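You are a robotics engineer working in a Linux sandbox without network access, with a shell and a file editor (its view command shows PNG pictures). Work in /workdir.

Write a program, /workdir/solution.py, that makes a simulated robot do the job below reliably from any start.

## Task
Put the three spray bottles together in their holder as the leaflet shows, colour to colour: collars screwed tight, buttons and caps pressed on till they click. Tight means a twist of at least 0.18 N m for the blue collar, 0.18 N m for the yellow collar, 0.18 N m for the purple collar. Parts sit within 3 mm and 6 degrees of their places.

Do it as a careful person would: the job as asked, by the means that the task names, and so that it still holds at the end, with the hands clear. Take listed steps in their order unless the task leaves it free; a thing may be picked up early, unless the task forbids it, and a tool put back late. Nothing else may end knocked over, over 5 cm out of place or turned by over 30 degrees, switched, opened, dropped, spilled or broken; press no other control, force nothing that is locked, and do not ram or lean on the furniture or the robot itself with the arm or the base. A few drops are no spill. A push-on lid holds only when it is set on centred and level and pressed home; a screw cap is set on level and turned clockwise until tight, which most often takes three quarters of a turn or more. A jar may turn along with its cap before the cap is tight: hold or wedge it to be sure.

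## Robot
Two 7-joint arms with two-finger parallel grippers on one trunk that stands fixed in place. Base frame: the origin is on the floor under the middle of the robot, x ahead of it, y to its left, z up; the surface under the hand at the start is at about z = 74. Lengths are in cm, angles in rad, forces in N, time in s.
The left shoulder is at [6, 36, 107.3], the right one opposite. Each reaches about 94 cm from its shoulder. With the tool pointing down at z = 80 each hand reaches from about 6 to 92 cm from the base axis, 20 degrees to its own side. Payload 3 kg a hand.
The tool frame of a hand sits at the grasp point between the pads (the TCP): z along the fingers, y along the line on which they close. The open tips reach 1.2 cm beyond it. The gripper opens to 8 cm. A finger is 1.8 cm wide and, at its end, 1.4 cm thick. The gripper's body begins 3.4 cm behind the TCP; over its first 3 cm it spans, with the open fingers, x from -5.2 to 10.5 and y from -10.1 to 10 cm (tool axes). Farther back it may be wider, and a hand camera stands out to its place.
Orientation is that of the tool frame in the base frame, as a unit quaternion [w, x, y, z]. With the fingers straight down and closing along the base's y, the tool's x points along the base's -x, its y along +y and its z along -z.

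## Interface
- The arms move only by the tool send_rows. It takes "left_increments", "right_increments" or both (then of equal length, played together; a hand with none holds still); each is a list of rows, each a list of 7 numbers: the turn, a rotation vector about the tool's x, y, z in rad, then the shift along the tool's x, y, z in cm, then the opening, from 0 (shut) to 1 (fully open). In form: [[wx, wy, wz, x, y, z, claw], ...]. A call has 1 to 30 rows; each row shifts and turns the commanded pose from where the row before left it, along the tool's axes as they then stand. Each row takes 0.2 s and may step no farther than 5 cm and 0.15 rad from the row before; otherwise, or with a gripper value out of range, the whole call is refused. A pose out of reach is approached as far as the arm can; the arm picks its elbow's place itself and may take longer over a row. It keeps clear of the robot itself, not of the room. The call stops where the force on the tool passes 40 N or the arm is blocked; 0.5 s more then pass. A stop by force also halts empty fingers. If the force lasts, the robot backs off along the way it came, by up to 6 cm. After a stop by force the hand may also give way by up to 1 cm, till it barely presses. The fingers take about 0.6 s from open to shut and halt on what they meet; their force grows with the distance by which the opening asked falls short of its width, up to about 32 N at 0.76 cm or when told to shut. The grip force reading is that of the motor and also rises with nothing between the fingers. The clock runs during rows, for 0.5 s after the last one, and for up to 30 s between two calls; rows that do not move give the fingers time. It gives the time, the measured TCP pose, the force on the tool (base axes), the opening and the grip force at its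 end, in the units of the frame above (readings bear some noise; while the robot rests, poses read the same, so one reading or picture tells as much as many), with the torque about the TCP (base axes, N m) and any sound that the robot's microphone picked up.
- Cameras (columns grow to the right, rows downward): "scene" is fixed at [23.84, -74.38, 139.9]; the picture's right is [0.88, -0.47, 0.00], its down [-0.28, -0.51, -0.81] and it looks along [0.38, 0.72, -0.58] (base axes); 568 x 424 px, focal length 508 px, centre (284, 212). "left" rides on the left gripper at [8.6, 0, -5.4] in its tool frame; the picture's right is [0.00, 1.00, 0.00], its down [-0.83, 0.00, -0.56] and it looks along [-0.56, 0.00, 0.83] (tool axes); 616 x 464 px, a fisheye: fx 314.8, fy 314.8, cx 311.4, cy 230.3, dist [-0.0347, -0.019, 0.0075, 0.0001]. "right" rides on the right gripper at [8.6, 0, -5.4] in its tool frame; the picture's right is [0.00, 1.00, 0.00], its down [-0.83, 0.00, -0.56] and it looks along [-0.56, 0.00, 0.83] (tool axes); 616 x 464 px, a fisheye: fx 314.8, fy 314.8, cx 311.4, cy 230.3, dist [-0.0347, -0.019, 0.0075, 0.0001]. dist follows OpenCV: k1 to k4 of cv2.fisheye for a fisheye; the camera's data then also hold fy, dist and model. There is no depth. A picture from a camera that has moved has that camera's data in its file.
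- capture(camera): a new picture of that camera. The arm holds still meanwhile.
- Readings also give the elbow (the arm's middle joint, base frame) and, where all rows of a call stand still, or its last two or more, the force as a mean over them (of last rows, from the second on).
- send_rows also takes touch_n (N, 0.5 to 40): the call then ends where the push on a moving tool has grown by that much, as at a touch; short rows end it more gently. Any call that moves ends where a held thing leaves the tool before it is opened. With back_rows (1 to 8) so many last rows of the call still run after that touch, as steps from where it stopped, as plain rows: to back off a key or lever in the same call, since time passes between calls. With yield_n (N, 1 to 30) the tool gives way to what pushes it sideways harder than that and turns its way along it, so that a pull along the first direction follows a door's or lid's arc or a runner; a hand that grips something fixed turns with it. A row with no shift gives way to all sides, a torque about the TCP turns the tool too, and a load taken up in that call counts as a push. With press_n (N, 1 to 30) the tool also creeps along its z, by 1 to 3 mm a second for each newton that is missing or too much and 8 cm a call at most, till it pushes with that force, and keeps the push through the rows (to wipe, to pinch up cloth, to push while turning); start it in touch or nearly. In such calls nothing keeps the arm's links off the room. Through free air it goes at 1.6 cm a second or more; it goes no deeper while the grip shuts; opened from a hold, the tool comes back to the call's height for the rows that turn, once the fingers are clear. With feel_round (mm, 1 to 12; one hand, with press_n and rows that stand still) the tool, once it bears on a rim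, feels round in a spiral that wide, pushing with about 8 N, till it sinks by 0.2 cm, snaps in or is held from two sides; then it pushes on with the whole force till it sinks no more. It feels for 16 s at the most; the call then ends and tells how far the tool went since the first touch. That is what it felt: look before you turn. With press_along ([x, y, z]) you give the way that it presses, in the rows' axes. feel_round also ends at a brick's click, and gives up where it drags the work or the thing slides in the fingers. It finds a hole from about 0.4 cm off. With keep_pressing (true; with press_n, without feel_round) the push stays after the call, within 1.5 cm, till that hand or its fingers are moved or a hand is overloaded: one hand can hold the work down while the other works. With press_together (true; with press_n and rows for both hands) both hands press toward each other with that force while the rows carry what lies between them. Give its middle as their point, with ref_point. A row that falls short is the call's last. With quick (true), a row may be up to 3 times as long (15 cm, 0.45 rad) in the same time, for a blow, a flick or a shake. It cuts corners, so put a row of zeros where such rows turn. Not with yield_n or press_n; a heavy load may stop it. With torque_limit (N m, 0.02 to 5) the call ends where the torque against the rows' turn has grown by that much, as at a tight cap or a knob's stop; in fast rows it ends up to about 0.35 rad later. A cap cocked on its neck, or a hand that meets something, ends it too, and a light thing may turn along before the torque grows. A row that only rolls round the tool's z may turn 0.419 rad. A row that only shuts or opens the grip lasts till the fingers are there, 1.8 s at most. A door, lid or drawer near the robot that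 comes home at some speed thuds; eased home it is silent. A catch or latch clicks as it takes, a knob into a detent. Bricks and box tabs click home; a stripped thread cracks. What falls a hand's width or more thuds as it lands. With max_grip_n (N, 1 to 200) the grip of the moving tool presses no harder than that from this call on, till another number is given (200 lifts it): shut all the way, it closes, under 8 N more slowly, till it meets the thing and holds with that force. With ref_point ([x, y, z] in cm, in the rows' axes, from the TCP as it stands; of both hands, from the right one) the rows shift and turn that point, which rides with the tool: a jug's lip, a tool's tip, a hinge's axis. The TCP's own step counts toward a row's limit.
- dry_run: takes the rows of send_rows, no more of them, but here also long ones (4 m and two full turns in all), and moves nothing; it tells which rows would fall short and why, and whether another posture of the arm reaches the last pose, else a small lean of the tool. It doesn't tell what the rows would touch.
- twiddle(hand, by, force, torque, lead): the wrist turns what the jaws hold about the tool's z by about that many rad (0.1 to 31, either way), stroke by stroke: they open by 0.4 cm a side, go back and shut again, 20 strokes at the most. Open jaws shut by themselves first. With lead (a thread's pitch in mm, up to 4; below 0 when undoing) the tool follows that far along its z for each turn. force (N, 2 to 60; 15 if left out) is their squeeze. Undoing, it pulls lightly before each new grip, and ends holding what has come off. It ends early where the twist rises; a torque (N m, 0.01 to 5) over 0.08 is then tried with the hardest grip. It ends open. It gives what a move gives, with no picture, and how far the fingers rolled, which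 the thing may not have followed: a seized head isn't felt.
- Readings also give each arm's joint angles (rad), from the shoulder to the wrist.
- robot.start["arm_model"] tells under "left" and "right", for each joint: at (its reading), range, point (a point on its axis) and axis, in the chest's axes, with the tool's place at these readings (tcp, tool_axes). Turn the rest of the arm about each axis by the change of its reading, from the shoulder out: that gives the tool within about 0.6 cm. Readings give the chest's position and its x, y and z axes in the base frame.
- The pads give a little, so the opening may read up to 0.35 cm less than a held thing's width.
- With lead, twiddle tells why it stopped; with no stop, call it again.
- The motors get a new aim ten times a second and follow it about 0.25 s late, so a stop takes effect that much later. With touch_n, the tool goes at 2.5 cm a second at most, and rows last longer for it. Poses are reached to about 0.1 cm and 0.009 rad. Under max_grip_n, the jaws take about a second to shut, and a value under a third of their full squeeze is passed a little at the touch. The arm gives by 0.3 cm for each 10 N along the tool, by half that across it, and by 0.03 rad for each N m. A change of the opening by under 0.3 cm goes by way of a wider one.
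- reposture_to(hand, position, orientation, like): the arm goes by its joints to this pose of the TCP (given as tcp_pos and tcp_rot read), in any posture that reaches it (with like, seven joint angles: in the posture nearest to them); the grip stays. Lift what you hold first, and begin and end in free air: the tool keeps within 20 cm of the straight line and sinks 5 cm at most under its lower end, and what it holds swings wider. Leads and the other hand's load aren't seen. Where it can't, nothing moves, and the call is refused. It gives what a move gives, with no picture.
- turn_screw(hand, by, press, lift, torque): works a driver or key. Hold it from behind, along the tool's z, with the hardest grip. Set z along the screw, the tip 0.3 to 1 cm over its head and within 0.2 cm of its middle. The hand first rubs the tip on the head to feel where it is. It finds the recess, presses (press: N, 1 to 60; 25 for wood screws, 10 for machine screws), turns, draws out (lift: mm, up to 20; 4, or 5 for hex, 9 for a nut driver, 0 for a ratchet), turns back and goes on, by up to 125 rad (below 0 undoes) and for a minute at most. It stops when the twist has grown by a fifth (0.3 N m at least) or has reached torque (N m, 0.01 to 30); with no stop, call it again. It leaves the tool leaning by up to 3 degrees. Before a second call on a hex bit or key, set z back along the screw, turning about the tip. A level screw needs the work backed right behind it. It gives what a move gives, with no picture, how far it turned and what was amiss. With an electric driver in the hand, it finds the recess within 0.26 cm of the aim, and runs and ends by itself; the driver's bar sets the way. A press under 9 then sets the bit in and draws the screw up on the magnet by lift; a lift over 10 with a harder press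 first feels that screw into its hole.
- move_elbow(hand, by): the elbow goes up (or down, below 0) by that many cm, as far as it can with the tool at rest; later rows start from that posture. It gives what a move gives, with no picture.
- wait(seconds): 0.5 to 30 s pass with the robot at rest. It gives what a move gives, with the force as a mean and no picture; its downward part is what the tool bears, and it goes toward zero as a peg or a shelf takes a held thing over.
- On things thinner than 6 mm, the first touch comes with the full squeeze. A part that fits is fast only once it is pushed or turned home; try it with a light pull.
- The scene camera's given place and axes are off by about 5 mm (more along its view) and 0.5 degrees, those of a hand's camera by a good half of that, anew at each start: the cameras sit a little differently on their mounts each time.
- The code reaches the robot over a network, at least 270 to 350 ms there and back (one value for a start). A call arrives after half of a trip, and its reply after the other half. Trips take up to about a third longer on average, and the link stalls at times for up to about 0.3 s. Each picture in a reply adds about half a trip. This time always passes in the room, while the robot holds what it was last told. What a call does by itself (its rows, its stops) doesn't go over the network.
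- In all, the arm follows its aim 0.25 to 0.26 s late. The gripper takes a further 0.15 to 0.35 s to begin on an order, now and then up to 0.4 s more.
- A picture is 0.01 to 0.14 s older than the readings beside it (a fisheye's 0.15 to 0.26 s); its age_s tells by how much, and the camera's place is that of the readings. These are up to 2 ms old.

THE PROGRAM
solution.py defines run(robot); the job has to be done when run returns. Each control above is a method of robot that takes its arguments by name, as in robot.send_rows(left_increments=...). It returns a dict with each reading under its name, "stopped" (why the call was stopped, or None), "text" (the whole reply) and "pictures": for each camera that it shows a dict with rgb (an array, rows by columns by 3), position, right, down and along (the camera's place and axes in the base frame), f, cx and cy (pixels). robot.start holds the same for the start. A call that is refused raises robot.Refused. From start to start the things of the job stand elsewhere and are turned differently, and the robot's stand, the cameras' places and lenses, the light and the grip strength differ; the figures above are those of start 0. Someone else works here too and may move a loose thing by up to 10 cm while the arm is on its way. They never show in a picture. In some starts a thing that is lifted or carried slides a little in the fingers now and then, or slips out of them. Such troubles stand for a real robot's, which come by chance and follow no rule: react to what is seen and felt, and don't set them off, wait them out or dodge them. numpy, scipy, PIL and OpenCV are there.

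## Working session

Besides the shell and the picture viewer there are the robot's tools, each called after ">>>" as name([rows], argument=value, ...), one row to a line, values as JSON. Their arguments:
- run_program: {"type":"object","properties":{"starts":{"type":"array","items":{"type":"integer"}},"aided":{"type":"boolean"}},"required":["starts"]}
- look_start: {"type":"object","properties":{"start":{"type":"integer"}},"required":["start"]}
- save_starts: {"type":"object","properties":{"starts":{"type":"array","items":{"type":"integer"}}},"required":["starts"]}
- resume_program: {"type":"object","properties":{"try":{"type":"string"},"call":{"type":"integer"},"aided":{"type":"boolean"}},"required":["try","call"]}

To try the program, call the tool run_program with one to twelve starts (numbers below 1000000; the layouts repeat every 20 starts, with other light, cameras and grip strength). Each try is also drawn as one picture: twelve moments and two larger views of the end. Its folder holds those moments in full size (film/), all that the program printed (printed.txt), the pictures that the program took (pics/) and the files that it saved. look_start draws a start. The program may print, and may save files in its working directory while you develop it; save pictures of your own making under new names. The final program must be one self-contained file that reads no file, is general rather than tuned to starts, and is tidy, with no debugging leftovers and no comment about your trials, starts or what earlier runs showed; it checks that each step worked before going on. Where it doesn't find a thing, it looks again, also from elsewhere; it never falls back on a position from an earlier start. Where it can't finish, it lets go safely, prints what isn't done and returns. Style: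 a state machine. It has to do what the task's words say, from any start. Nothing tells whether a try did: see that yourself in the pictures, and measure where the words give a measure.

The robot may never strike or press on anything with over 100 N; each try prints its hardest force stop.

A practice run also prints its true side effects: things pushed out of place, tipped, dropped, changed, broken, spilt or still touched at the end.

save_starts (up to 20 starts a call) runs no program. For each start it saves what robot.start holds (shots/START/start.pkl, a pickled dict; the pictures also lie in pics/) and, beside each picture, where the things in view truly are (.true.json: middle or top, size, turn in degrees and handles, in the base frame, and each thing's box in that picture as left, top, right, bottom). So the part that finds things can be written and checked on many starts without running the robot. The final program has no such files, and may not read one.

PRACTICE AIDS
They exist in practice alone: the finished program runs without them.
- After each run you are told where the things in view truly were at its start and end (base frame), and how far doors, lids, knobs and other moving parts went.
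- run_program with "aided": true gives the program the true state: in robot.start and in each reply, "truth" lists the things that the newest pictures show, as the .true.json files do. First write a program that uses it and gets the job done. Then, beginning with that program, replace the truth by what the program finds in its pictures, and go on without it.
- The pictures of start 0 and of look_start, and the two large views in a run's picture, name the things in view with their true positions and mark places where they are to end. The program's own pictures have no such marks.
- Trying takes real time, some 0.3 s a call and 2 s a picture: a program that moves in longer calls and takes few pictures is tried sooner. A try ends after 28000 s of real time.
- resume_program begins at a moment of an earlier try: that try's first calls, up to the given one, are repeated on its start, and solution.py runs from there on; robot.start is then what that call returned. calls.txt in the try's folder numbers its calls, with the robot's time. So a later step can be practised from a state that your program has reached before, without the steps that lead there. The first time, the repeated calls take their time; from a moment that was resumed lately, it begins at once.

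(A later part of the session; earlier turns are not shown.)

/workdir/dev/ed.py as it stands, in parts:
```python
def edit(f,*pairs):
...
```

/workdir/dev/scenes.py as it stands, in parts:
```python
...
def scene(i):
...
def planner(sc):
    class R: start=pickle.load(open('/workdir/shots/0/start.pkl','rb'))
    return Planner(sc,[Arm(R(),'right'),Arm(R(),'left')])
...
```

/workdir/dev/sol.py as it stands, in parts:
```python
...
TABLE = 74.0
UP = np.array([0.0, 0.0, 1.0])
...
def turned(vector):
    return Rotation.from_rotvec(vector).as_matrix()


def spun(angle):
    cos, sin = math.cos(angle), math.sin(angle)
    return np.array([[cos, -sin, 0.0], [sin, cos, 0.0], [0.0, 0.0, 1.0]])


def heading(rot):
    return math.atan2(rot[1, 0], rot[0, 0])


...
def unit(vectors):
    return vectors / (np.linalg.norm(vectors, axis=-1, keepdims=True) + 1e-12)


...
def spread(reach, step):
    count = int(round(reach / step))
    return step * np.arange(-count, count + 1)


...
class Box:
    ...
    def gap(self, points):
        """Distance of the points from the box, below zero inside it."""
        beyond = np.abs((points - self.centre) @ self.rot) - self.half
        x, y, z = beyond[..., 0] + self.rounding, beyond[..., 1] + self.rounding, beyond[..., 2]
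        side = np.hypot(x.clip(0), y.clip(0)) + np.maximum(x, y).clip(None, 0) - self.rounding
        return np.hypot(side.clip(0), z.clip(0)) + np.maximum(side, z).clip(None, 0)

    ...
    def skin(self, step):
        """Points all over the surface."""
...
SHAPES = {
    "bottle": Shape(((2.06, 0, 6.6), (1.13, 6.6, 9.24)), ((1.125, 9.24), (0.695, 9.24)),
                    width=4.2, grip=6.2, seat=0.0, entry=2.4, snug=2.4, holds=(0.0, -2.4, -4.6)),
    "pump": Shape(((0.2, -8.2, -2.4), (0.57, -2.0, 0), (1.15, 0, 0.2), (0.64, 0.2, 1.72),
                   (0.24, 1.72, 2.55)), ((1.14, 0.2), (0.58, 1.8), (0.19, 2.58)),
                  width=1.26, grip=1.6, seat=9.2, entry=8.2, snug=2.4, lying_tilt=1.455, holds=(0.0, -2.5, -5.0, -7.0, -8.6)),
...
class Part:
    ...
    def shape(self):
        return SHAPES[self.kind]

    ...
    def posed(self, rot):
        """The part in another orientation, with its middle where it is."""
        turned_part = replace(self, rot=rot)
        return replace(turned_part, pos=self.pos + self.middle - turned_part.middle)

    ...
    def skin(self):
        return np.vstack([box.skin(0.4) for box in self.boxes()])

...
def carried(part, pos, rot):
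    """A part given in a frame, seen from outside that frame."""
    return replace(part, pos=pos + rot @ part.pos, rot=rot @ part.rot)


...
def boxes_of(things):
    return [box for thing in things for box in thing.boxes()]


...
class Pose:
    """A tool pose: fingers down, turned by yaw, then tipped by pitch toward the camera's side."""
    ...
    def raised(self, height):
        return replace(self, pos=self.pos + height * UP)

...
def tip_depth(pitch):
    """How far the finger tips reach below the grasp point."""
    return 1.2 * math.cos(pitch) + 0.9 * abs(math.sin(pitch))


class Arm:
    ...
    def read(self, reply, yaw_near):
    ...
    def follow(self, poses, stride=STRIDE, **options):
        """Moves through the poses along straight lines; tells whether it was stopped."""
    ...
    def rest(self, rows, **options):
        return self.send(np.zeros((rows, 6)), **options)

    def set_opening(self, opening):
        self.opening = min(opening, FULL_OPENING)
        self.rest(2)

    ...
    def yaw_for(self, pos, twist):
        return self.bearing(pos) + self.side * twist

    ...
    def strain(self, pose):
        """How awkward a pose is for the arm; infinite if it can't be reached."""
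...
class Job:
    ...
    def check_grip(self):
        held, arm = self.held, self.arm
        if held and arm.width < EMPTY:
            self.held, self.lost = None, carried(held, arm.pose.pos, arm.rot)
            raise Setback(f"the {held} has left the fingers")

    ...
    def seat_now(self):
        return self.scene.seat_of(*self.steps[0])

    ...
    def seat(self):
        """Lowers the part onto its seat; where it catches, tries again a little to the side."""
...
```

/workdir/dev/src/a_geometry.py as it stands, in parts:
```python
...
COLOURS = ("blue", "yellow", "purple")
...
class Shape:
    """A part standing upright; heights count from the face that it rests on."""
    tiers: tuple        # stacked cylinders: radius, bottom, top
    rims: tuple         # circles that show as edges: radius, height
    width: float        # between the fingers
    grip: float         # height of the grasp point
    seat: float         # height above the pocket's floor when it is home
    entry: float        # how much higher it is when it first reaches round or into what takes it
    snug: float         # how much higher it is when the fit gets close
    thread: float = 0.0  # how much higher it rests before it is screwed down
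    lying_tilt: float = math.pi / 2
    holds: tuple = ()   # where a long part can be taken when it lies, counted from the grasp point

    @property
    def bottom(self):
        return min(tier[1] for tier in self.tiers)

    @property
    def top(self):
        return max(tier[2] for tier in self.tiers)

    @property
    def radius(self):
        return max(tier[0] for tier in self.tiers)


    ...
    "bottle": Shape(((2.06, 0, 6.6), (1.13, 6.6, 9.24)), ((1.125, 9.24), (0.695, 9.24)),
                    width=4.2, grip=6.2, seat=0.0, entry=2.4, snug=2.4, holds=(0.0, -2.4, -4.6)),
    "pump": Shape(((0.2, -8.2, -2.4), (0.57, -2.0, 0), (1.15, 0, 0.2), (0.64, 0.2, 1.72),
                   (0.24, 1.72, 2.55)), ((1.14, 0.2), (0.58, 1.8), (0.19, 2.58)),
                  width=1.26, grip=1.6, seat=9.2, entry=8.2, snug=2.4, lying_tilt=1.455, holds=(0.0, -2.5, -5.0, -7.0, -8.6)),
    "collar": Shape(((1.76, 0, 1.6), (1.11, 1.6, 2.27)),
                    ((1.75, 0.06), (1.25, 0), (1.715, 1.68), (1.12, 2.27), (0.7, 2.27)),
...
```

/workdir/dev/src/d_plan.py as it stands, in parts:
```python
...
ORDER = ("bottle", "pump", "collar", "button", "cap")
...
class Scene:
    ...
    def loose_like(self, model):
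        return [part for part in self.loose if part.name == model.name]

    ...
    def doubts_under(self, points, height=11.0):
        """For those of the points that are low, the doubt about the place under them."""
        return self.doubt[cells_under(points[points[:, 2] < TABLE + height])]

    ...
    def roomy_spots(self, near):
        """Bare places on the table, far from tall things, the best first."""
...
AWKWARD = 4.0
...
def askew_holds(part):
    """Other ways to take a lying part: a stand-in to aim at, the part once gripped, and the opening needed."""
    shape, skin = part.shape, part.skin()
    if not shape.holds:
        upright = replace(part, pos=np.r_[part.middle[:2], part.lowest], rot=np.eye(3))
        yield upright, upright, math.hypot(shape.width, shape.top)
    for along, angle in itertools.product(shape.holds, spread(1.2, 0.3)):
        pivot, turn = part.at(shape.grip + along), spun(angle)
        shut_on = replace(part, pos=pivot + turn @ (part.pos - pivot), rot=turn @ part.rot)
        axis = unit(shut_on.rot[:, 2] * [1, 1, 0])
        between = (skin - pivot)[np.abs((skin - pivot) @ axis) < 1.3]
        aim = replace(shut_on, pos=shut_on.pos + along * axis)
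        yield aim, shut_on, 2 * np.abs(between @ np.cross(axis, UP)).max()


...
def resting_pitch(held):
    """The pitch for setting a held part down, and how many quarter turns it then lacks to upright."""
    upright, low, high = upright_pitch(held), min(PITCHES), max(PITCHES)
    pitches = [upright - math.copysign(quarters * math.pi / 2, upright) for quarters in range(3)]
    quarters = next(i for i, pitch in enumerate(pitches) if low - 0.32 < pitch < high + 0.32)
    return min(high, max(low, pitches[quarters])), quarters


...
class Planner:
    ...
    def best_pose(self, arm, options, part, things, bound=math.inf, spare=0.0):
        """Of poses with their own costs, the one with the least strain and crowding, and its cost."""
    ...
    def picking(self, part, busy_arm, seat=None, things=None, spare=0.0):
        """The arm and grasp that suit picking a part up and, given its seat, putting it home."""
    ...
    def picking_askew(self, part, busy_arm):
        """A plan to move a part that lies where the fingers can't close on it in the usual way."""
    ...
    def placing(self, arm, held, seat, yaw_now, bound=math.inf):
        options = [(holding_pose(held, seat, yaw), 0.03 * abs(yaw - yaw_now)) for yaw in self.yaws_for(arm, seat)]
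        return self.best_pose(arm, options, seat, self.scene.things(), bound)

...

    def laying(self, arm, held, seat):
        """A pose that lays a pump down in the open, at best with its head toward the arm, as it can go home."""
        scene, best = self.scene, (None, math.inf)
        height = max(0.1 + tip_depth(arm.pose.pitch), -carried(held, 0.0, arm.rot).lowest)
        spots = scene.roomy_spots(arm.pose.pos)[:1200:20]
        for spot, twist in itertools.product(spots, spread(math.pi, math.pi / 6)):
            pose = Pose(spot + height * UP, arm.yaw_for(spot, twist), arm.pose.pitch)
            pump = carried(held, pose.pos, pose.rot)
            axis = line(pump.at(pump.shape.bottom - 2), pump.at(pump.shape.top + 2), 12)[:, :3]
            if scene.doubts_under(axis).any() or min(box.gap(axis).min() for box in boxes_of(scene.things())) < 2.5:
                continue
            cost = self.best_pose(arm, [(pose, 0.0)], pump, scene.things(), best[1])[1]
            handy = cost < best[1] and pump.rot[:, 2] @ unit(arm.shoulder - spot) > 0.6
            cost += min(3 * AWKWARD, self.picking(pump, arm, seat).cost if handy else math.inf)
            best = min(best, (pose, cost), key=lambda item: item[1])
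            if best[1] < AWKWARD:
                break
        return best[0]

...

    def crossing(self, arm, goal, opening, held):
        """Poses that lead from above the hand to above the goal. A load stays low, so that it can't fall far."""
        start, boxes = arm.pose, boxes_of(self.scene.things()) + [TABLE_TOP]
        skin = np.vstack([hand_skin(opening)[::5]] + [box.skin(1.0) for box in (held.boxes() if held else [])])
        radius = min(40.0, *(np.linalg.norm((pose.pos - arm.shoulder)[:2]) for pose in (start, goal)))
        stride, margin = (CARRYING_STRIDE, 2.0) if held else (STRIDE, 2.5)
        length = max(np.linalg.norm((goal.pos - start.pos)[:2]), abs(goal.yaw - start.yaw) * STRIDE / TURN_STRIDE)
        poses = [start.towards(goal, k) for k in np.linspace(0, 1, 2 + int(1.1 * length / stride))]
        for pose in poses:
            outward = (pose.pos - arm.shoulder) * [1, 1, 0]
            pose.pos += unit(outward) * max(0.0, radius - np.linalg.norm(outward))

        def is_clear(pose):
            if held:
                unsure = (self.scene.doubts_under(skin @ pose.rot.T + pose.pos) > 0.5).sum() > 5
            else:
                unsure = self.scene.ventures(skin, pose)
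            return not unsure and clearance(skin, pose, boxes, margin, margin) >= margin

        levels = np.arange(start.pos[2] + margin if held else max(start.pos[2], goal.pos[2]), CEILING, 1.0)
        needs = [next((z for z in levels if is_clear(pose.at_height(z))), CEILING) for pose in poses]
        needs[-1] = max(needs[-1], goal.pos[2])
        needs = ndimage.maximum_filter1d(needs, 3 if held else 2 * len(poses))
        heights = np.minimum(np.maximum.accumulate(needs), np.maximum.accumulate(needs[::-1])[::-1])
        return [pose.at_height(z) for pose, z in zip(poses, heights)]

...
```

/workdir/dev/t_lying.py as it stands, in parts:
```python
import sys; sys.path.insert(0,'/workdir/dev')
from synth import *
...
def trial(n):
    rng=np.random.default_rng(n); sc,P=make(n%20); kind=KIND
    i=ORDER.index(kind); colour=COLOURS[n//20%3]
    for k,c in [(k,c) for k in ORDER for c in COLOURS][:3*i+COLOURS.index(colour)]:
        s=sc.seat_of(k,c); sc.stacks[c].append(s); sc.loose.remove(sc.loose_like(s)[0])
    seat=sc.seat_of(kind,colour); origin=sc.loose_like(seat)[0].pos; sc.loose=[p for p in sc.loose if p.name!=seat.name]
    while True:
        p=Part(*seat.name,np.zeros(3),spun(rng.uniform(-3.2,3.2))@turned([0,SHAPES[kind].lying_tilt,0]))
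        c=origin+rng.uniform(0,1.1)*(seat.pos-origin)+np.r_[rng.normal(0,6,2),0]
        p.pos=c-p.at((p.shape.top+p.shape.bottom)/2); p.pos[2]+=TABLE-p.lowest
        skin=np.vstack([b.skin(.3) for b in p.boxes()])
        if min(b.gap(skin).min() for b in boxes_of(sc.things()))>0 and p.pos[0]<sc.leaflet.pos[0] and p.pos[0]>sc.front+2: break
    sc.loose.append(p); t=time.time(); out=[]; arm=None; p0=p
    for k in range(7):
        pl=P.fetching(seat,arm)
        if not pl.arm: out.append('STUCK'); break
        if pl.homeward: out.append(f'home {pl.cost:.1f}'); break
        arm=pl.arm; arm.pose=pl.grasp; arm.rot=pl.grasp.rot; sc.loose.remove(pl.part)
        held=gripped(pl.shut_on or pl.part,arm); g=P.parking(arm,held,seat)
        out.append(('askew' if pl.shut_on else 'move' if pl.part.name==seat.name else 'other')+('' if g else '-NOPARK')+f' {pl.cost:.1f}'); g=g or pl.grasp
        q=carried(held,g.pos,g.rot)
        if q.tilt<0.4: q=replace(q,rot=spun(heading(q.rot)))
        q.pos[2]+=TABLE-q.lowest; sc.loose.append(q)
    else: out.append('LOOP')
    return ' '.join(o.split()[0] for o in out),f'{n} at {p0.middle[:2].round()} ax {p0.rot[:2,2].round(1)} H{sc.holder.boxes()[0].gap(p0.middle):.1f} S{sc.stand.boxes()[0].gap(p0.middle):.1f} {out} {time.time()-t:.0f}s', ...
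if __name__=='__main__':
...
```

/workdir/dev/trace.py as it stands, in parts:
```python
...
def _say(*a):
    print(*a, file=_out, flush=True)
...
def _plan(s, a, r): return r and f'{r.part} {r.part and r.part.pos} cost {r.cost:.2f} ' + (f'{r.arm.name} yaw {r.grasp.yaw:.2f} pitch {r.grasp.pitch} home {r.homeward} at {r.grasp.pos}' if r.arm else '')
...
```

```bash
cd /workdir; cat > /tmp/e.py <<'E'
import sys; sys.path.insert(0,'/workdir/dev')
from ed import edit
edit('d_plan.py',
 ("    def laying(","    def crossing(",'''    def raising(self, arm, part, seat):
        """The cost of bringing a part upright that is about to be laid down; its top should face the arm."""
        rot = spun(math.atan2(part.rot[1, 2], part.rot[0, 2])) @ turned([0, part.shape.lying_tilt, 0])
        part = part.posed(rot)
        part.pos += (TABLE - part.lowest) * UP
        if min(box.gap(part.skin()).min() for box in boxes_of(self.scene.things())) < 2.0:
            return math.inf
        handy = rot[:, 2] @ unit(arm.shoulder - part.pos) > 0.4
        cost = self.picking(part, arm, seat if part.kind == "pump" else None).cost if handy else math.inf
        return min(cost, 2 * AWKWARD) + self.scene.doubts_under(part.skin()).sum()

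    def parking(self, arm, held, seat):
        """A pose that sets the held part down where it can be picked up well; None if there is none."""
        pitch, quarters = resting_pitch(held)
        if held.kind == "pump":
            pitch, quarters = arm.pose.pitch, 1
            if carried(held, 0.0, arm.rot).tilt < 0.8:
                return None
        rot = Pose(arm.pose.pos, 0.0, pitch).rot
        height = max(0.1 + tip_depth(pitch), -carried(held, 0.0, rot).lowest)
        best, things = (None, math.inf), self.scene.things()
        for spot in self.scene.roomy_spots(arm.pose.pos)[:900:10]:
            for twist in spread(math.pi, math.pi / 8):
                pose = Pose(spot + height * UP, arm.yaw_for(spot, twist), pitch)
                own = arm.strain(replace(pose, pitch=0.0)) + 0.03 * abs(pose.yaw - arm.pose.yaw)
                cost = self.best_pose(arm, [(pose, own)], replace(held, pos=spot), things, best[1])[1]
                if quarters == 1 and cost < best[1]:
                    cost += self.raising(arm, carried(held, pose.pos, pose.rot), seat)
                best = min(best, (pose, cost), key=lambda item: item[1])
            if best[1] < (AWKWARD if quarters == 1 else 1.0):
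                break
        return best[0]

'''))
E
python /tmp/e.py; dev/build.sh trace
python - <<'E'
s=open('/workdir/dev/t_lying.py').read()
s=s.replace("        if q.tilt<0.4: q=replace(q,rot=spun(heading(q.rot)))\n","        if q.tilt<0.4: q=replace(q,rot=spun(heading(q.rot)))\n        elif q.tilt>2.7: q=q.posed(np.diag([1.,-1,-1]))\n        else: q=q.posed(spun(math.atan2(q.rot[1,2],q.rot[0,2]))@turned([0,q.shape.lying_tilt,0]))\n")
s=s.replace("turned([0,SHAPES[kind].lying_tilt,0]))\n        c=","turned([0,SHAPES[kind].lying_tilt if n%4 or kind in ORDER[:2] else math.pi,0]))\n        c=")
open('/workdir/dev/t_lying.py','w').write(s)
E
export OMP_NUM_THREADS=1 OPENBLAS_NUM_THREADS=1; python dev/t_lying.py 0 80 | tail -5;  for k in bottle collar button cap; do python dev/t_lying.py 0 60 $k; done
```

```text
45 at [ 52. -31.] ax [ 0.8 -0.5] H5.5 S3.5 ['STUCK'] 2s
50 at [ 54. -15.] ax [-0.1 -1. ] H1.5 S9.1 ['other 0.3', 'other 0.1', 'other 0.9', 'STUCK'] 11s
64 at [ 65. -37.] ax [0.3 0.9] H14.3 S2.3 ['STUCK'] 2s
70 at [54.  0.] ax [-0.2 -1. ] H1.2 S24.0 ['other 4.7', 'STUCK'] 5s
[('askew home', 40), ('move home', 20), ('home', 12), ('other STUCK', 3), ('STUCK', 3), ('other other STUCK', 1), ('other other other STUCK', 1)] 3.2632399916648867 12.033533573150635
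3 at [52. -9.] ax [0.1 1. ] H4.5 S18.3 ['other 0.6', 'STUCK'] 3s
27 at [52. -4.] ax [0.3 1. ] H4.3 S27.6 ['other 0.3', 'other 0.0', 'STUCK'] 4s
39 at [37. -3.] ax [0.1 1. ] H2.8 S17.6 ['other 0.7', 'STUCK'] 3s
40 at [51. -1.] ax [0.1 1. ] H4.4 S33.8 ['other 0.4', 'STUCK'] 3s
[('move home', 22), ('move move home', 21), ('askew move home', 7), ('askew home', 6), ('other STUCK', 3), ('other other STUCK', 1)] 1.5742237329483033 13.014206647872925
[('move move home', 34), ('askew home', 13), ('move home', 12), ('other askew home', 1)] 2.434280717372894 13.781627178192139
[('move move home', 34), ('askew home', 15), ('move home', 8), ('move move move home', 2), ('other move move home', 1)] 2.135938819249471 8.43804669380188
12 at [ 52. -23.] ax [ 0. -0.] H2.7 S3.7 ['other 2.6', 'STUCK'] 4s
[('move move home', 33), ('askew home', 15), ('move home', 11), ('other STUCK', 1)] 1.74489825963974 9.068878650665283
```

```bash
cd /workdir; cat > /tmp/e.py <<'E'
import sys; sys.path.insert(0,'/workdir/dev')
from ed import edit
edit('a_geometry.py',("holds=(0.0, -2.5, -5.0, -7.0, -8.6)),","\n                  holds=((0, 0), (-2.5, 0), (-5.0, 0), (-7.0, 0), (-8.6, 0))),"),
 ("lying_tilt=1.455, \n","lying_tilt=1.455,\n"),
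 (" holds=(0.0, -2.4, -4.6)),","\n                    holds=((0, 0), (-2.4, 0), (-4.6, 0), (-1.0, 1.3), (-4.0, 1.3))),"),
 ("# where a long part can be taken when it lies, counted from the grasp point","# where a long part can be taken when it lies: along it, and up, from the grasp point"))
edit('d_plan.py',("for along, angle in itertools.product(shape.holds","for (along, up), angle in itertools.product(shape.holds"),
 ("shut_on.pos + along * axis)","shut_on.pos + along * axis + up * UP)"))
E
python /tmp/e.py
cat > dev/drops.py <<'E'

# ---- practice harness: lets parts fall in mid-carry
_carry, _DROPS = Job.carry, {}
_KINDS = ORDER[:2]
def _carry2(self):
    if not _DROPS:
        _DROPS['rng'] = rng = np.random.default_rng(int(abs(self.robot.start['left_tcp_pos'][0]) * 100) + int(self.robot.start['pictures']['scene']['rgb'].sum()) % 1000)
        _DROPS['todo'] = [(kind, COLOURS[rng.integers(3)]) for kind in _KINDS] + [('pump', COLOURS[rng.integers(3)])]
    rng, arm = _DROPS['rng'], self.arm
    if self.steps[0] in _DROPS['todo'] and self.plan.part.tilt < 0.3:
        _DROPS['todo'].remove(self.steps[0]); seat = self.seat_now()
        goal, _ = self.planner.placing(arm, self.held, seat, arm.pose.yaw)
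        first, *way = self.planner.crossing(arm, goal.raised(seat.shape.entry + 2.0), arm.width, self.held)
        arm.follow([first], 1.5); k = int(rng.uniform(0.15, 0.9) * len(way))
        if k: arm.follow(way[:k], 1.5)
        arm.opening = arm.width + 2; arm.follow(way[k:k + 3], 1.5); arm.rest(2); arm.set_opening(0.0)
        _say('INJECTED DROP', self.held, arm.pose.pos); self.check_grip()
    return _carry(self)
Job.carry = _carry2
E
cat > dev/askew.py <<'E'

# ---- practice harness: takes the first lying pump and bottle by a random other hold
_fetch, _ASKEW, _holds = Planner.fetching, set(), askew_holds
def _fetch2(self, seat, busy):
    global askew_holds
    for part in self.scene.loose_like(seat):
        if part.lying and part.kind not in _ASKEW:
            rng = np.random.default_rng(int(abs(part.pos[0]) * 100))
            askew_holds = lambda p: [h for h in _holds(p) if rng.uniform() < 0.15]
            plan = self.picking_askew(part, busy); askew_holds = _holds
            if plan.arm:
                _ASKEW.add(part.kind); _say('INJECTED ASKEW', _plan(0, 0, plan), part.rot[:, 2], plan.shut_on.rot[:, 2], plan.spare); return plan
    return _fetch(self, seat, busy)
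Planner.fetching = _fetch2
E
dev/build.sh trace drops askew; export OMP_NUM_THREADS=1 OPENBLAS_NUM_THREADS=1; python dev/t_lying.py 0 60 bottle; python dev/synth.py 0 20 | cut -c1-150
```

```text
27 at [52. -4.] ax [0.3 1. ] H4.3 S27.6 ['other 0.3', 'other 0.0', 'STUCK'] 7s
39 at [37. -3.] ax [0.1 1. ] H2.8 S17.6 ['other 0.7', 'STUCK'] 4s
40 at [51. -1.] ax [0.1 1. ] H4.4 S33.8 ['other 0.4', 'STUCK'] 5s
[('move home', 22), ('move move home', 21), ('askew home', 9), ('askew move home', 5), ('other STUCK', 2), ('other other STUCK', 1)] 1.7110883196194966 13.693607568740845
0 ok 9s 
1 ok 4s 
2 ok 5s 
3 ok 8s 
4 ok 4s 
5 ok 3s 
6 ok 8s park button [ 59. -10.] 3.1 l 0.1
7 ok 7s park button [ 38. -19.] 2.6 l 0.0
8 ok 3s 
9 ok 3s 
10 ok 7s park blue cap [43. -2.] 2.7 l -0.1
11 ok 9s park button [54. -5.] 7.1 l -0.1
12 ok 11s 
13 ok 6s 
14 ok 5s 
15 ok 15s 
16 ok 10s park button [39. -5.] 6.1 l -0.1
17 ok 10s 
18 ok 5s 
19 ok 17s park button [50. -9.] 9.6 l 0.4
```

>>> run_program(starts=[226,229,211,213,222,224], aided=true)

```text
start 226: the program ran to its end; ended at 1672 s after 663 calls; force stops 0; side effects: none; picture: runs/035_start226/film.png
truly, at the start (base frame, cm): blue bottle middle [63.4, 25.9, 78.6], turned 50.0 degrees; spray pump middle [54.6, -39.0, 80.9], turned -87.0 degrees; yellow bottle middle [64.0, -20.9, 78.6], turned 110.0 degrees; spray pump middle [54.9, -44.5, 80.9], turned -87.0 degrees; purple bottle middle [39.8, 19.1, 78.6], turned -17.0 degrees; spray pump middle [55.2, -50.0, 80.9], turned -87.0 degrees; blue collar middle [64.0, -7.5, 75.1], turned -112.0 degrees; spray button middle [47.8, -12.7, 74.7], turned 177.0 degrees; blue cap middle [45.7, -43.3, 75.8], turned 171.0 degrees; yellow collar middle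 [41.3, -3.1, 75.1], turned -65.0 degrees; spray button middle [59.3, -10.2, 74.7], turned 86.0 degrees; yellow cap middle [42.9, -25.4, 75.8], turned -77.0 degrees; purple collar middle [38.3, -11.0, 75.1], turned 166.0 degrees; spray button middle [60.4, -30.6, 74.7], turned -72.0 degrees; purple cap middle [62.8, -35.4, 75.8], turned 166.0 degrees; pump stand middle [54.9, -44.5, 78.8], turned -87.0 degrees
truly, at the end (base frame, cm): blue bottle middle [53.8, -3.5, 79.4], turned 88.0 degrees; yellow bottle middle [53.9, -12.1, 79.4], turned -180.0 degrees; spray pump middle [53.8, -20.5, 81.2], turned -143.0 degrees; purple bottle middle [53.8, -20.5, 79.4], turned -91.0 degrees; spray pump middle [53.9, -12.1, 81.2], turned -47.0 degrees; blue collar middle [53.8, -3.5, 83.9], turned -45.0 degrees; spray button middle [53.8, -20.5, 86.6], turned 133.0 degrees; blue cap middle [53.8, -3.5, 86.4], turned -148.0 degrees; yellow collar middle [53.9, -12.1, 83.9], turned -93.0 degrees; spray button middle [53.9, -12.1, 86.6], turned -169.0 degrees; yellow cap middle [53.9, -12.1, 86.4], turned -66.0 degrees; purple collar middle [53.8, -20.5, 83.9], turned 24.0 degrees; purple cap middle [53.8, -20.5, 86.4], turned 174.0 degrees; dryer arm middle [42.9, 55.4, 75.9], turned -90.0 degrees; dryer arm middle [38.1, 55.4, 75.9], turned -90.0 degrees; dryer arm middle [47.7, 55.4, 75.9], turned -90.0 degrees
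carry: the blue bottle has left the fingers
carry: the yellow bottle has left the fingers
carry: the yellow bottle has left the fingers
carry: the pump has left the fingers
carry: the pump has left the fingers
approach: the blue collar is not where it was seen
all three bottles are put together

start 229: the program ran to its end; ended at 1451 s after 573 calls; force stops 0; side effects: none; picture: runs/035_start229/film.png
truly, at the start (base frame, cm): blue bottle middle [56.4, 19.5, 78.6], turned 143.0 degrees; spray pump middle [52.6, -23.8, 80.9], turned -65.0 degrees; yellow bottle middle [36.9, 16.7, 78.6], turned 42.0 degrees; spray pump middle [54.9, -28.8, 80.9], turned -65.0 degrees; purple bottle middle [64.0, 32.4, 78.6], turned 170.0 degrees; spray pump middle [57.2, -33.8, 80.9], turned -65.0 degrees; blue collar middle [55.4, 46.7, 75.1], turned 14.0 degrees; spray button middle [34.4, 7.4, 74.7], turned -167.0 degrees; blue cap middle [40.3, -27.9, 75.8], turned -169.0 degrees; yellow collar middle [39.9, 27.4, 75.1], turned 0.0 degrees; spray button middle [28.3, 7.5, 74.7], turned -16.0 degrees; yellow cap middle [35.2, -6.8, 75.8], turned -118.0 degrees; purple collar middle [47.7, 26.2, 75.1], turned 26.0 degrees; spray button middle [28.3, -10.9, 74.7], turned -175.0 degrees; purple cap middle [33.5, -15.8, 75.8], turned -38.0 degrees; blue sock peg middle [51.4, 64.1, 78.8], turned -90.0 degrees
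truly, at the end (base frame, cm): blue bottle middle [43.8, 11.5, 79.4], turned 179.0 degrees; yellow bottle middle [43.8, 3.0, 79.4], turned 0.0 degrees; spray pump middle [43.8, -5.5, 81.2], turned -71.0 degrees; purple bottle middle [43.8, -5.5, 79.4], turned 88.0 degrees; spray pump middle [43.8, 3.0, 81.2], turned -35.0 degrees; blue collar middle [43.8, 11.5, 83.9], turned -39.0 degrees; blue cap middle [43.8, 11.5, 86.4], turned -127.0 degrees; yellow collar middle [43.8, 3.0, 83.9], turned -38.0 degrees; spray button middle [43.8, 3.0, 86.6], turned -104.0 degrees; yellow cap middle [43.8, 3.0, 86.4], turned -62.0 degrees; purple collar middle [43.8, -5.5, 83.9], turned -16.0 degrees; spray button middle [43.8, -5.5, 86.6], turned -147.0 degrees; purple cap middle [43.8, -5.5, 86.4], turned -38.0 degrees; pump stand middle [54.8, -28.7, 78.8], turned -65.0 degrees
carry: the blue bottle has left the fingers
carry: the pump has left the fingers
grasp: the pump was not between the fingers
grasp: the button was not between the fingers
all three bottles are put together

start 211: the program ran to its end; ended at 1602 s after 649 calls; force stops 0; side effects: spray bottle1 is still touched; picture: runs/035_start211/film.png
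truly, at the start (base frame, cm): blue bottle middle [51.5, 29.0, 78.6], turned -145.0 degrees; spray pump middle [49.1, -30.0, 80.9], turned -115.0 degrees; yellow bottle middle [43.5, 13.9, 78.6], turned 138.0 degrees; spray pump middle [46.8, -34.9, 80.9], turned -115.0 degrees; purple bottle middle [34.1, 13.1, 78.6], turned 48.0 degrees; spray pump middle [44.4, -39.9, 80.9], turned -115.0 degrees; blue collar middle [41.0, 22.4, 75.1], turned -21.0 degrees; spray button middle [55.3, 5.7, 74.7], turned -50.0 degrees; blue cap middle [57.8, -20.1, 75.8], turned 4.0 degrees; yellow collar middle [67.4, 11.7, 75.1], turned -27.0 degrees; spray button middle [32.5, -3.9, 74.7], turned 67.0 degrees; yellow cap middle [34.7, -14.4, 75.8], turned -154.0 degrees; purple collar middle [38.9, 38.7, 75.1], turned 44.0 degrees; spray button middle [53.5, -4.7, 74.7], turned -95.0 degrees; purple cap middle [68.1, -13.9, 75.8], turned -53.0 degrees; spray leaflet middle [83.0, -4.0, 87.3], turned -87.0 degrees
truly, at the end (base frame, cm): blue bottle middle [48.8, 6.5, 79.4], turned 179.0 degrees; spray pump middle [48.7, 6.4, 81.2], turned -82.0 degrees; yellow bottle middle [12.2, 4.8, 16.1], turned 149.0 degrees; spray pump middle [48.8, -10.5, 81.2], turned -71.0 degrees; purple bottle middle [48.9, -10.5, 79.4], turned 0.0 degrees; spray pump middle [80.5, -45.2, 74.8], turned -88.0 degrees; blue collar middle [48.8, 6.5, 83.9], turned -45.0 degrees; spray button middle [55.3, 5.7, 74.7], turned -50.0 degrees; blue cap middle [48.8, 6.5, 86.4], turned 48.0 degrees; yellow collar middle [67.4, 11.7, 75.1], turned -27.0 degrees; spray button middle [48.8, -10.5, 86.6], turned -157.0 degrees; yellow cap middle [34.7, -14.4, 75.8], turned -154.0 degrees; purple collar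 middle [48.9, -10.5, 83.9], turned -15.0 degrees; purple cap middle [48.9, -10.5, 86.4], turned -36.0 degrees; pump stand middle [46.0, -36.8, 78.8], turned -111.0 degrees
carry: the yellow bottle has left the fingers
carry: the pump has left the fingers
carry: the pump has left the fingers
carry: the purple cap has left the fingers
grasp: the purple cap was not between the fingers
not done: bottle of the yellow bottle: none was found that could be grasped; pump of the yellow bottle; collar of the yellow bottle; button of the yellow bottle; cap of the yellow bottle

start 213: the program ran to its end; ended at 1321 s after 521 calls; force stops 0; side effects: none; picture: runs/035_start213/film.png
truly, at the start (base frame, cm): blue bottle middle [58.6, 36.7, 78.6], turned 85.0 degrees; spray pump middle [66.2, -28.1, 80.9], turned -70.0 degrees; yellow bottle middle [82.0, 16.1, 78.6], turned -49.0 degrees; spray pump middle [68.0, -33.3, 80.9], turned -70.0 degrees; purple bottle middle [60.6, 25.4, 78.6], turned -2.0 degrees; spray pump middle [69.9, -38.5, 80.9], turned -70.0 degrees; blue collar middle [40.2, 15.5, 75.1], turned -95.0 degrees; spray button middle [43.1, -33.0, 74.7], turned 16.0 degrees; blue cap middle [36.5, -21.3, 75.8], turned -40.0 degrees; yellow collar middle [45.2, 0.3, 75.1], turned 172.0 degrees; spray button middle [43.5, -38.5, 74.7], turned 105.0 degrees; yellow cap middle [56.5, -38.2, 75.8], turned 103.0 degrees; purple collar middle [67.1, 4.3, 75.1], turned 102.0 degrees; spray button middle [47.9, -12.1, 74.7], turned -93.0 degrees; purple cap middle [46.8, 7.4, 75.8], turned 41.0 degrees; pump stand middle [68.0, -33.3, 78.8], turned -70.0 degrees
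truly, at the end (base frame, cm): blue bottle middle [53.8, 1.4, 79.4], turned 90.0 degrees; spray pump middle [53.8, -7.0, 81.2], turned -49.0 degrees; yellow bottle middle [53.8, -7.1, 79.4], turned -91.0 degrees; spray pump middle [53.8, -15.5, 81.2], turned -37.0 degrees; purple bottle middle [53.8, -15.5, 79.4], turned 0.0 degrees; blue collar middle [53.8, 1.4, 83.9], turned -107.0 degrees; blue cap middle [53.8, 1.4, 86.4], turned -164.0 degrees; yellow collar middle [53.8, -7.1, 83.9], turned 88.0 degrees; spray button middle [53.8, -7.0, 86.6], turned 140.0 degrees; yellow cap middle [53.8, -7.1, 86.4], turned 128.0 degrees; purple collar middle [53.8, -15.5, 83.9], turned 77.0 degrees; spray button middle [53.8, -15.5, 86.6], turned -137.0 degrees; purple cap middle [53.8, -15.5, 86.4], turned 109.0 degrees; dryer arm middle [42.9, 60.4, 75.9], turned -90.0 degrees; dryer arm middle [38.1, 60.4, 75.9], turned -90.0 degrees; dryer arm middle [47.7, 60.4, 75.9], turned -90.0 degrees
carry: the purple bottle has left the fingers
carry: the pump has left the fingers
all three bottles are put together

start 222: the program ran to its end; ended at 1347 s after 540 calls; force stops 0; side effects: none; picture: runs/035_start222/film.png
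truly, at the start (base frame, cm): blue bottle middle [56.2, -7.6, 78.6], turned -38.0 degrees; spray pump middle [49.6, -30.7, 80.9], turned -85.0 degrees; yellow bottle middle [53.0, 22.0, 78.6], turned -30.0 degrees; spray pump middle [50.1, -36.2, 80.9], turned -85.0 degrees; purple bottle middle [44.2, 37.8, 78.6], turned -112.0 degrees; spray pump middle [50.5, -41.7, 80.9], turned -85.0 degrees; blue collar middle [53.1, 4.5, 75.1], turned 175.0 degrees; spray button middle [37.3, -24.8, 74.7], turned 58.0 degrees; blue cap middle [37.0, -16.6, 75.8], turned -148.0 degrees; yellow collar middle [30.0, 5.3, 75.1], turned -20.0 degrees; spray button middle [30.8, -33.6, 74.7], turned -126.0 degrees; yellow cap middle [34.4, -39.9, 75.8], turned 168.0 degrees; purple collar middle [64.6, 20.9, 75.1], turned 128.0 degrees; spray button middle [53.2, -21.2, 74.7], turned -123.0 degrees; purple cap middle [35.1, -7.0, 75.8], turned 90.0 degrees; pump stand middle [50.1, -36.2, 78.8], turned -85.0 degrees
truly, at the end (base frame, cm): blue bottle middle [43.8, 1.5, 79.4], turned -1.0 degrees; yellow bottle middle [43.8, -7.0, 79.4], turned -91.0 degrees; spray pump middle [43.8, -15.5, 81.2], turned -158.0 degrees; purple bottle middle [43.8, -15.5, 79.4], turned 180.0 degrees; spray pump middle [43.9, -7.0, 81.2], turned -44.0 degrees; blue collar middle [43.8, 1.5, 83.9], turned 160.0 degrees; spray button middle [43.9, -7.0, 86.6], turned 70.0 degrees; blue cap middle [43.8, 1.5, 86.4], turned 167.0 degrees; yellow collar middle [43.8, -7.0, 83.9], turned -126.0 degrees; spray button middle [43.8, -15.5, 86.6], turned -130.0 degrees; yellow cap middle [43.8, -7.0, 86.4], turned -151.0 degrees; purple collar middle [43.8, -15.5, 83.9], turned 78.0 degrees; purple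 cap middle [43.8, -15.5, 86.4], turned 135.0 degrees; yellow sock peg middle [56.2, 54.1, 78.8], turned -90.0 degrees; peg stand middle [53.8, 61.0, 77.4], turned -90.0 degrees; pump stand middle [50.1, -36.2, 78.8], turned -85.0 degrees
carry: the yellow bottle has left the fingers
carry: the pump has left the fingers
carry: the pump has left the fingers
all three bottles are put together

start 224: the program ran to its end; ended at 1456 s after 548 calls; force stops 0; side effects: none; picture: runs/035_start224/film.png
truly, at the start (base frame, cm): blue bottle middle [55.8, 20.3, 78.6], turned -17.0 degrees; spray pump middle [70.0, -37.1, 80.9], turned -89.0 degrees; yellow bottle middle [60.0, 7.0, 78.6], turned -109.0 degrees; spray pump middle [70.1, -42.6, 80.9], turned -89.0 degrees; purple bottle middle [42.8, 28.5, 78.6], turned 20.0 degrees; spray pump middle [70.1, -48.1, 80.9], turned -89.0 degrees; blue collar middle [37.5, 15.2, 75.1], turned 61.0 degrees; spray button middle [60.9, -7.0, 74.7], turned 105.0 degrees; blue cap middle [41.8, -27.1, 75.8], turned 41.0 degrees; yellow collar middle [65.6, 33.4, 75.1], turned -139.0 degrees; spray button middle [36.5, -26.7, 74.7], turned -18.0 degrees; yellow cap middle [50.0, -41.9, 75.8], turned 0.0 degrees; purple collar middle [71.5, -2.8, 75.1], turned 30.0 degrees; spray button middle [38.5, -9.9, 74.7], turned 89.0 degrees; purple cap middle [50.7, -50.1, 75.8], turned 128.0 degrees; pump stand middle [70.1, -42.6, 78.8], turned -89.0 degrees
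truly, at the end (base frame, cm): blue bottle middle [53.8, -3.5, 79.4], turned 179.0 degrees; spray pump middle [53.8, -12.0, 81.2], turned -58.0 degrees; yellow bottle middle [53.8, -12.0, 79.4], turned -92.0 degrees; spray pump middle [53.8, -3.5, 81.2], turned 63.0 degrees; purple bottle middle [53.8, -20.5, 79.4], turned -91.0 degrees; spray pump middle [53.8, -20.5, 81.2], turned 52.0 degrees; blue collar middle [53.8, -3.5, 83.9], turned -53.0 degrees; spray button middle [53.8, -20.5, 86.6], turned -41.0 degrees; blue cap middle [53.8, -3.5, 86.4], turned 52.0 degrees; yellow collar middle [53.8, -12.0, 83.9], turned 165.0 degrees; spray button middle [53.8, -12.0, 86.6], turned -153.0 degrees; yellow cap middle [53.8, -12.0, 86.4], turned 34.0 degrees; purple collar middle [53.8, -20.5, 83.9], turned 13.0 degrees; spray button middle [53.8, -3.5, 86.6], turned -11.0 degrees; purple cap middle [53.8, -20.5, 86.4], turned -142.0 degrees; dryer arm middle [47.7, 55.5, 75.9], turned -90.0 degrees
carry: the blue bottle has left the fingers
carry: the pump has left the fingers
carry: the pump has left the fingers
all three bottles are put together
```

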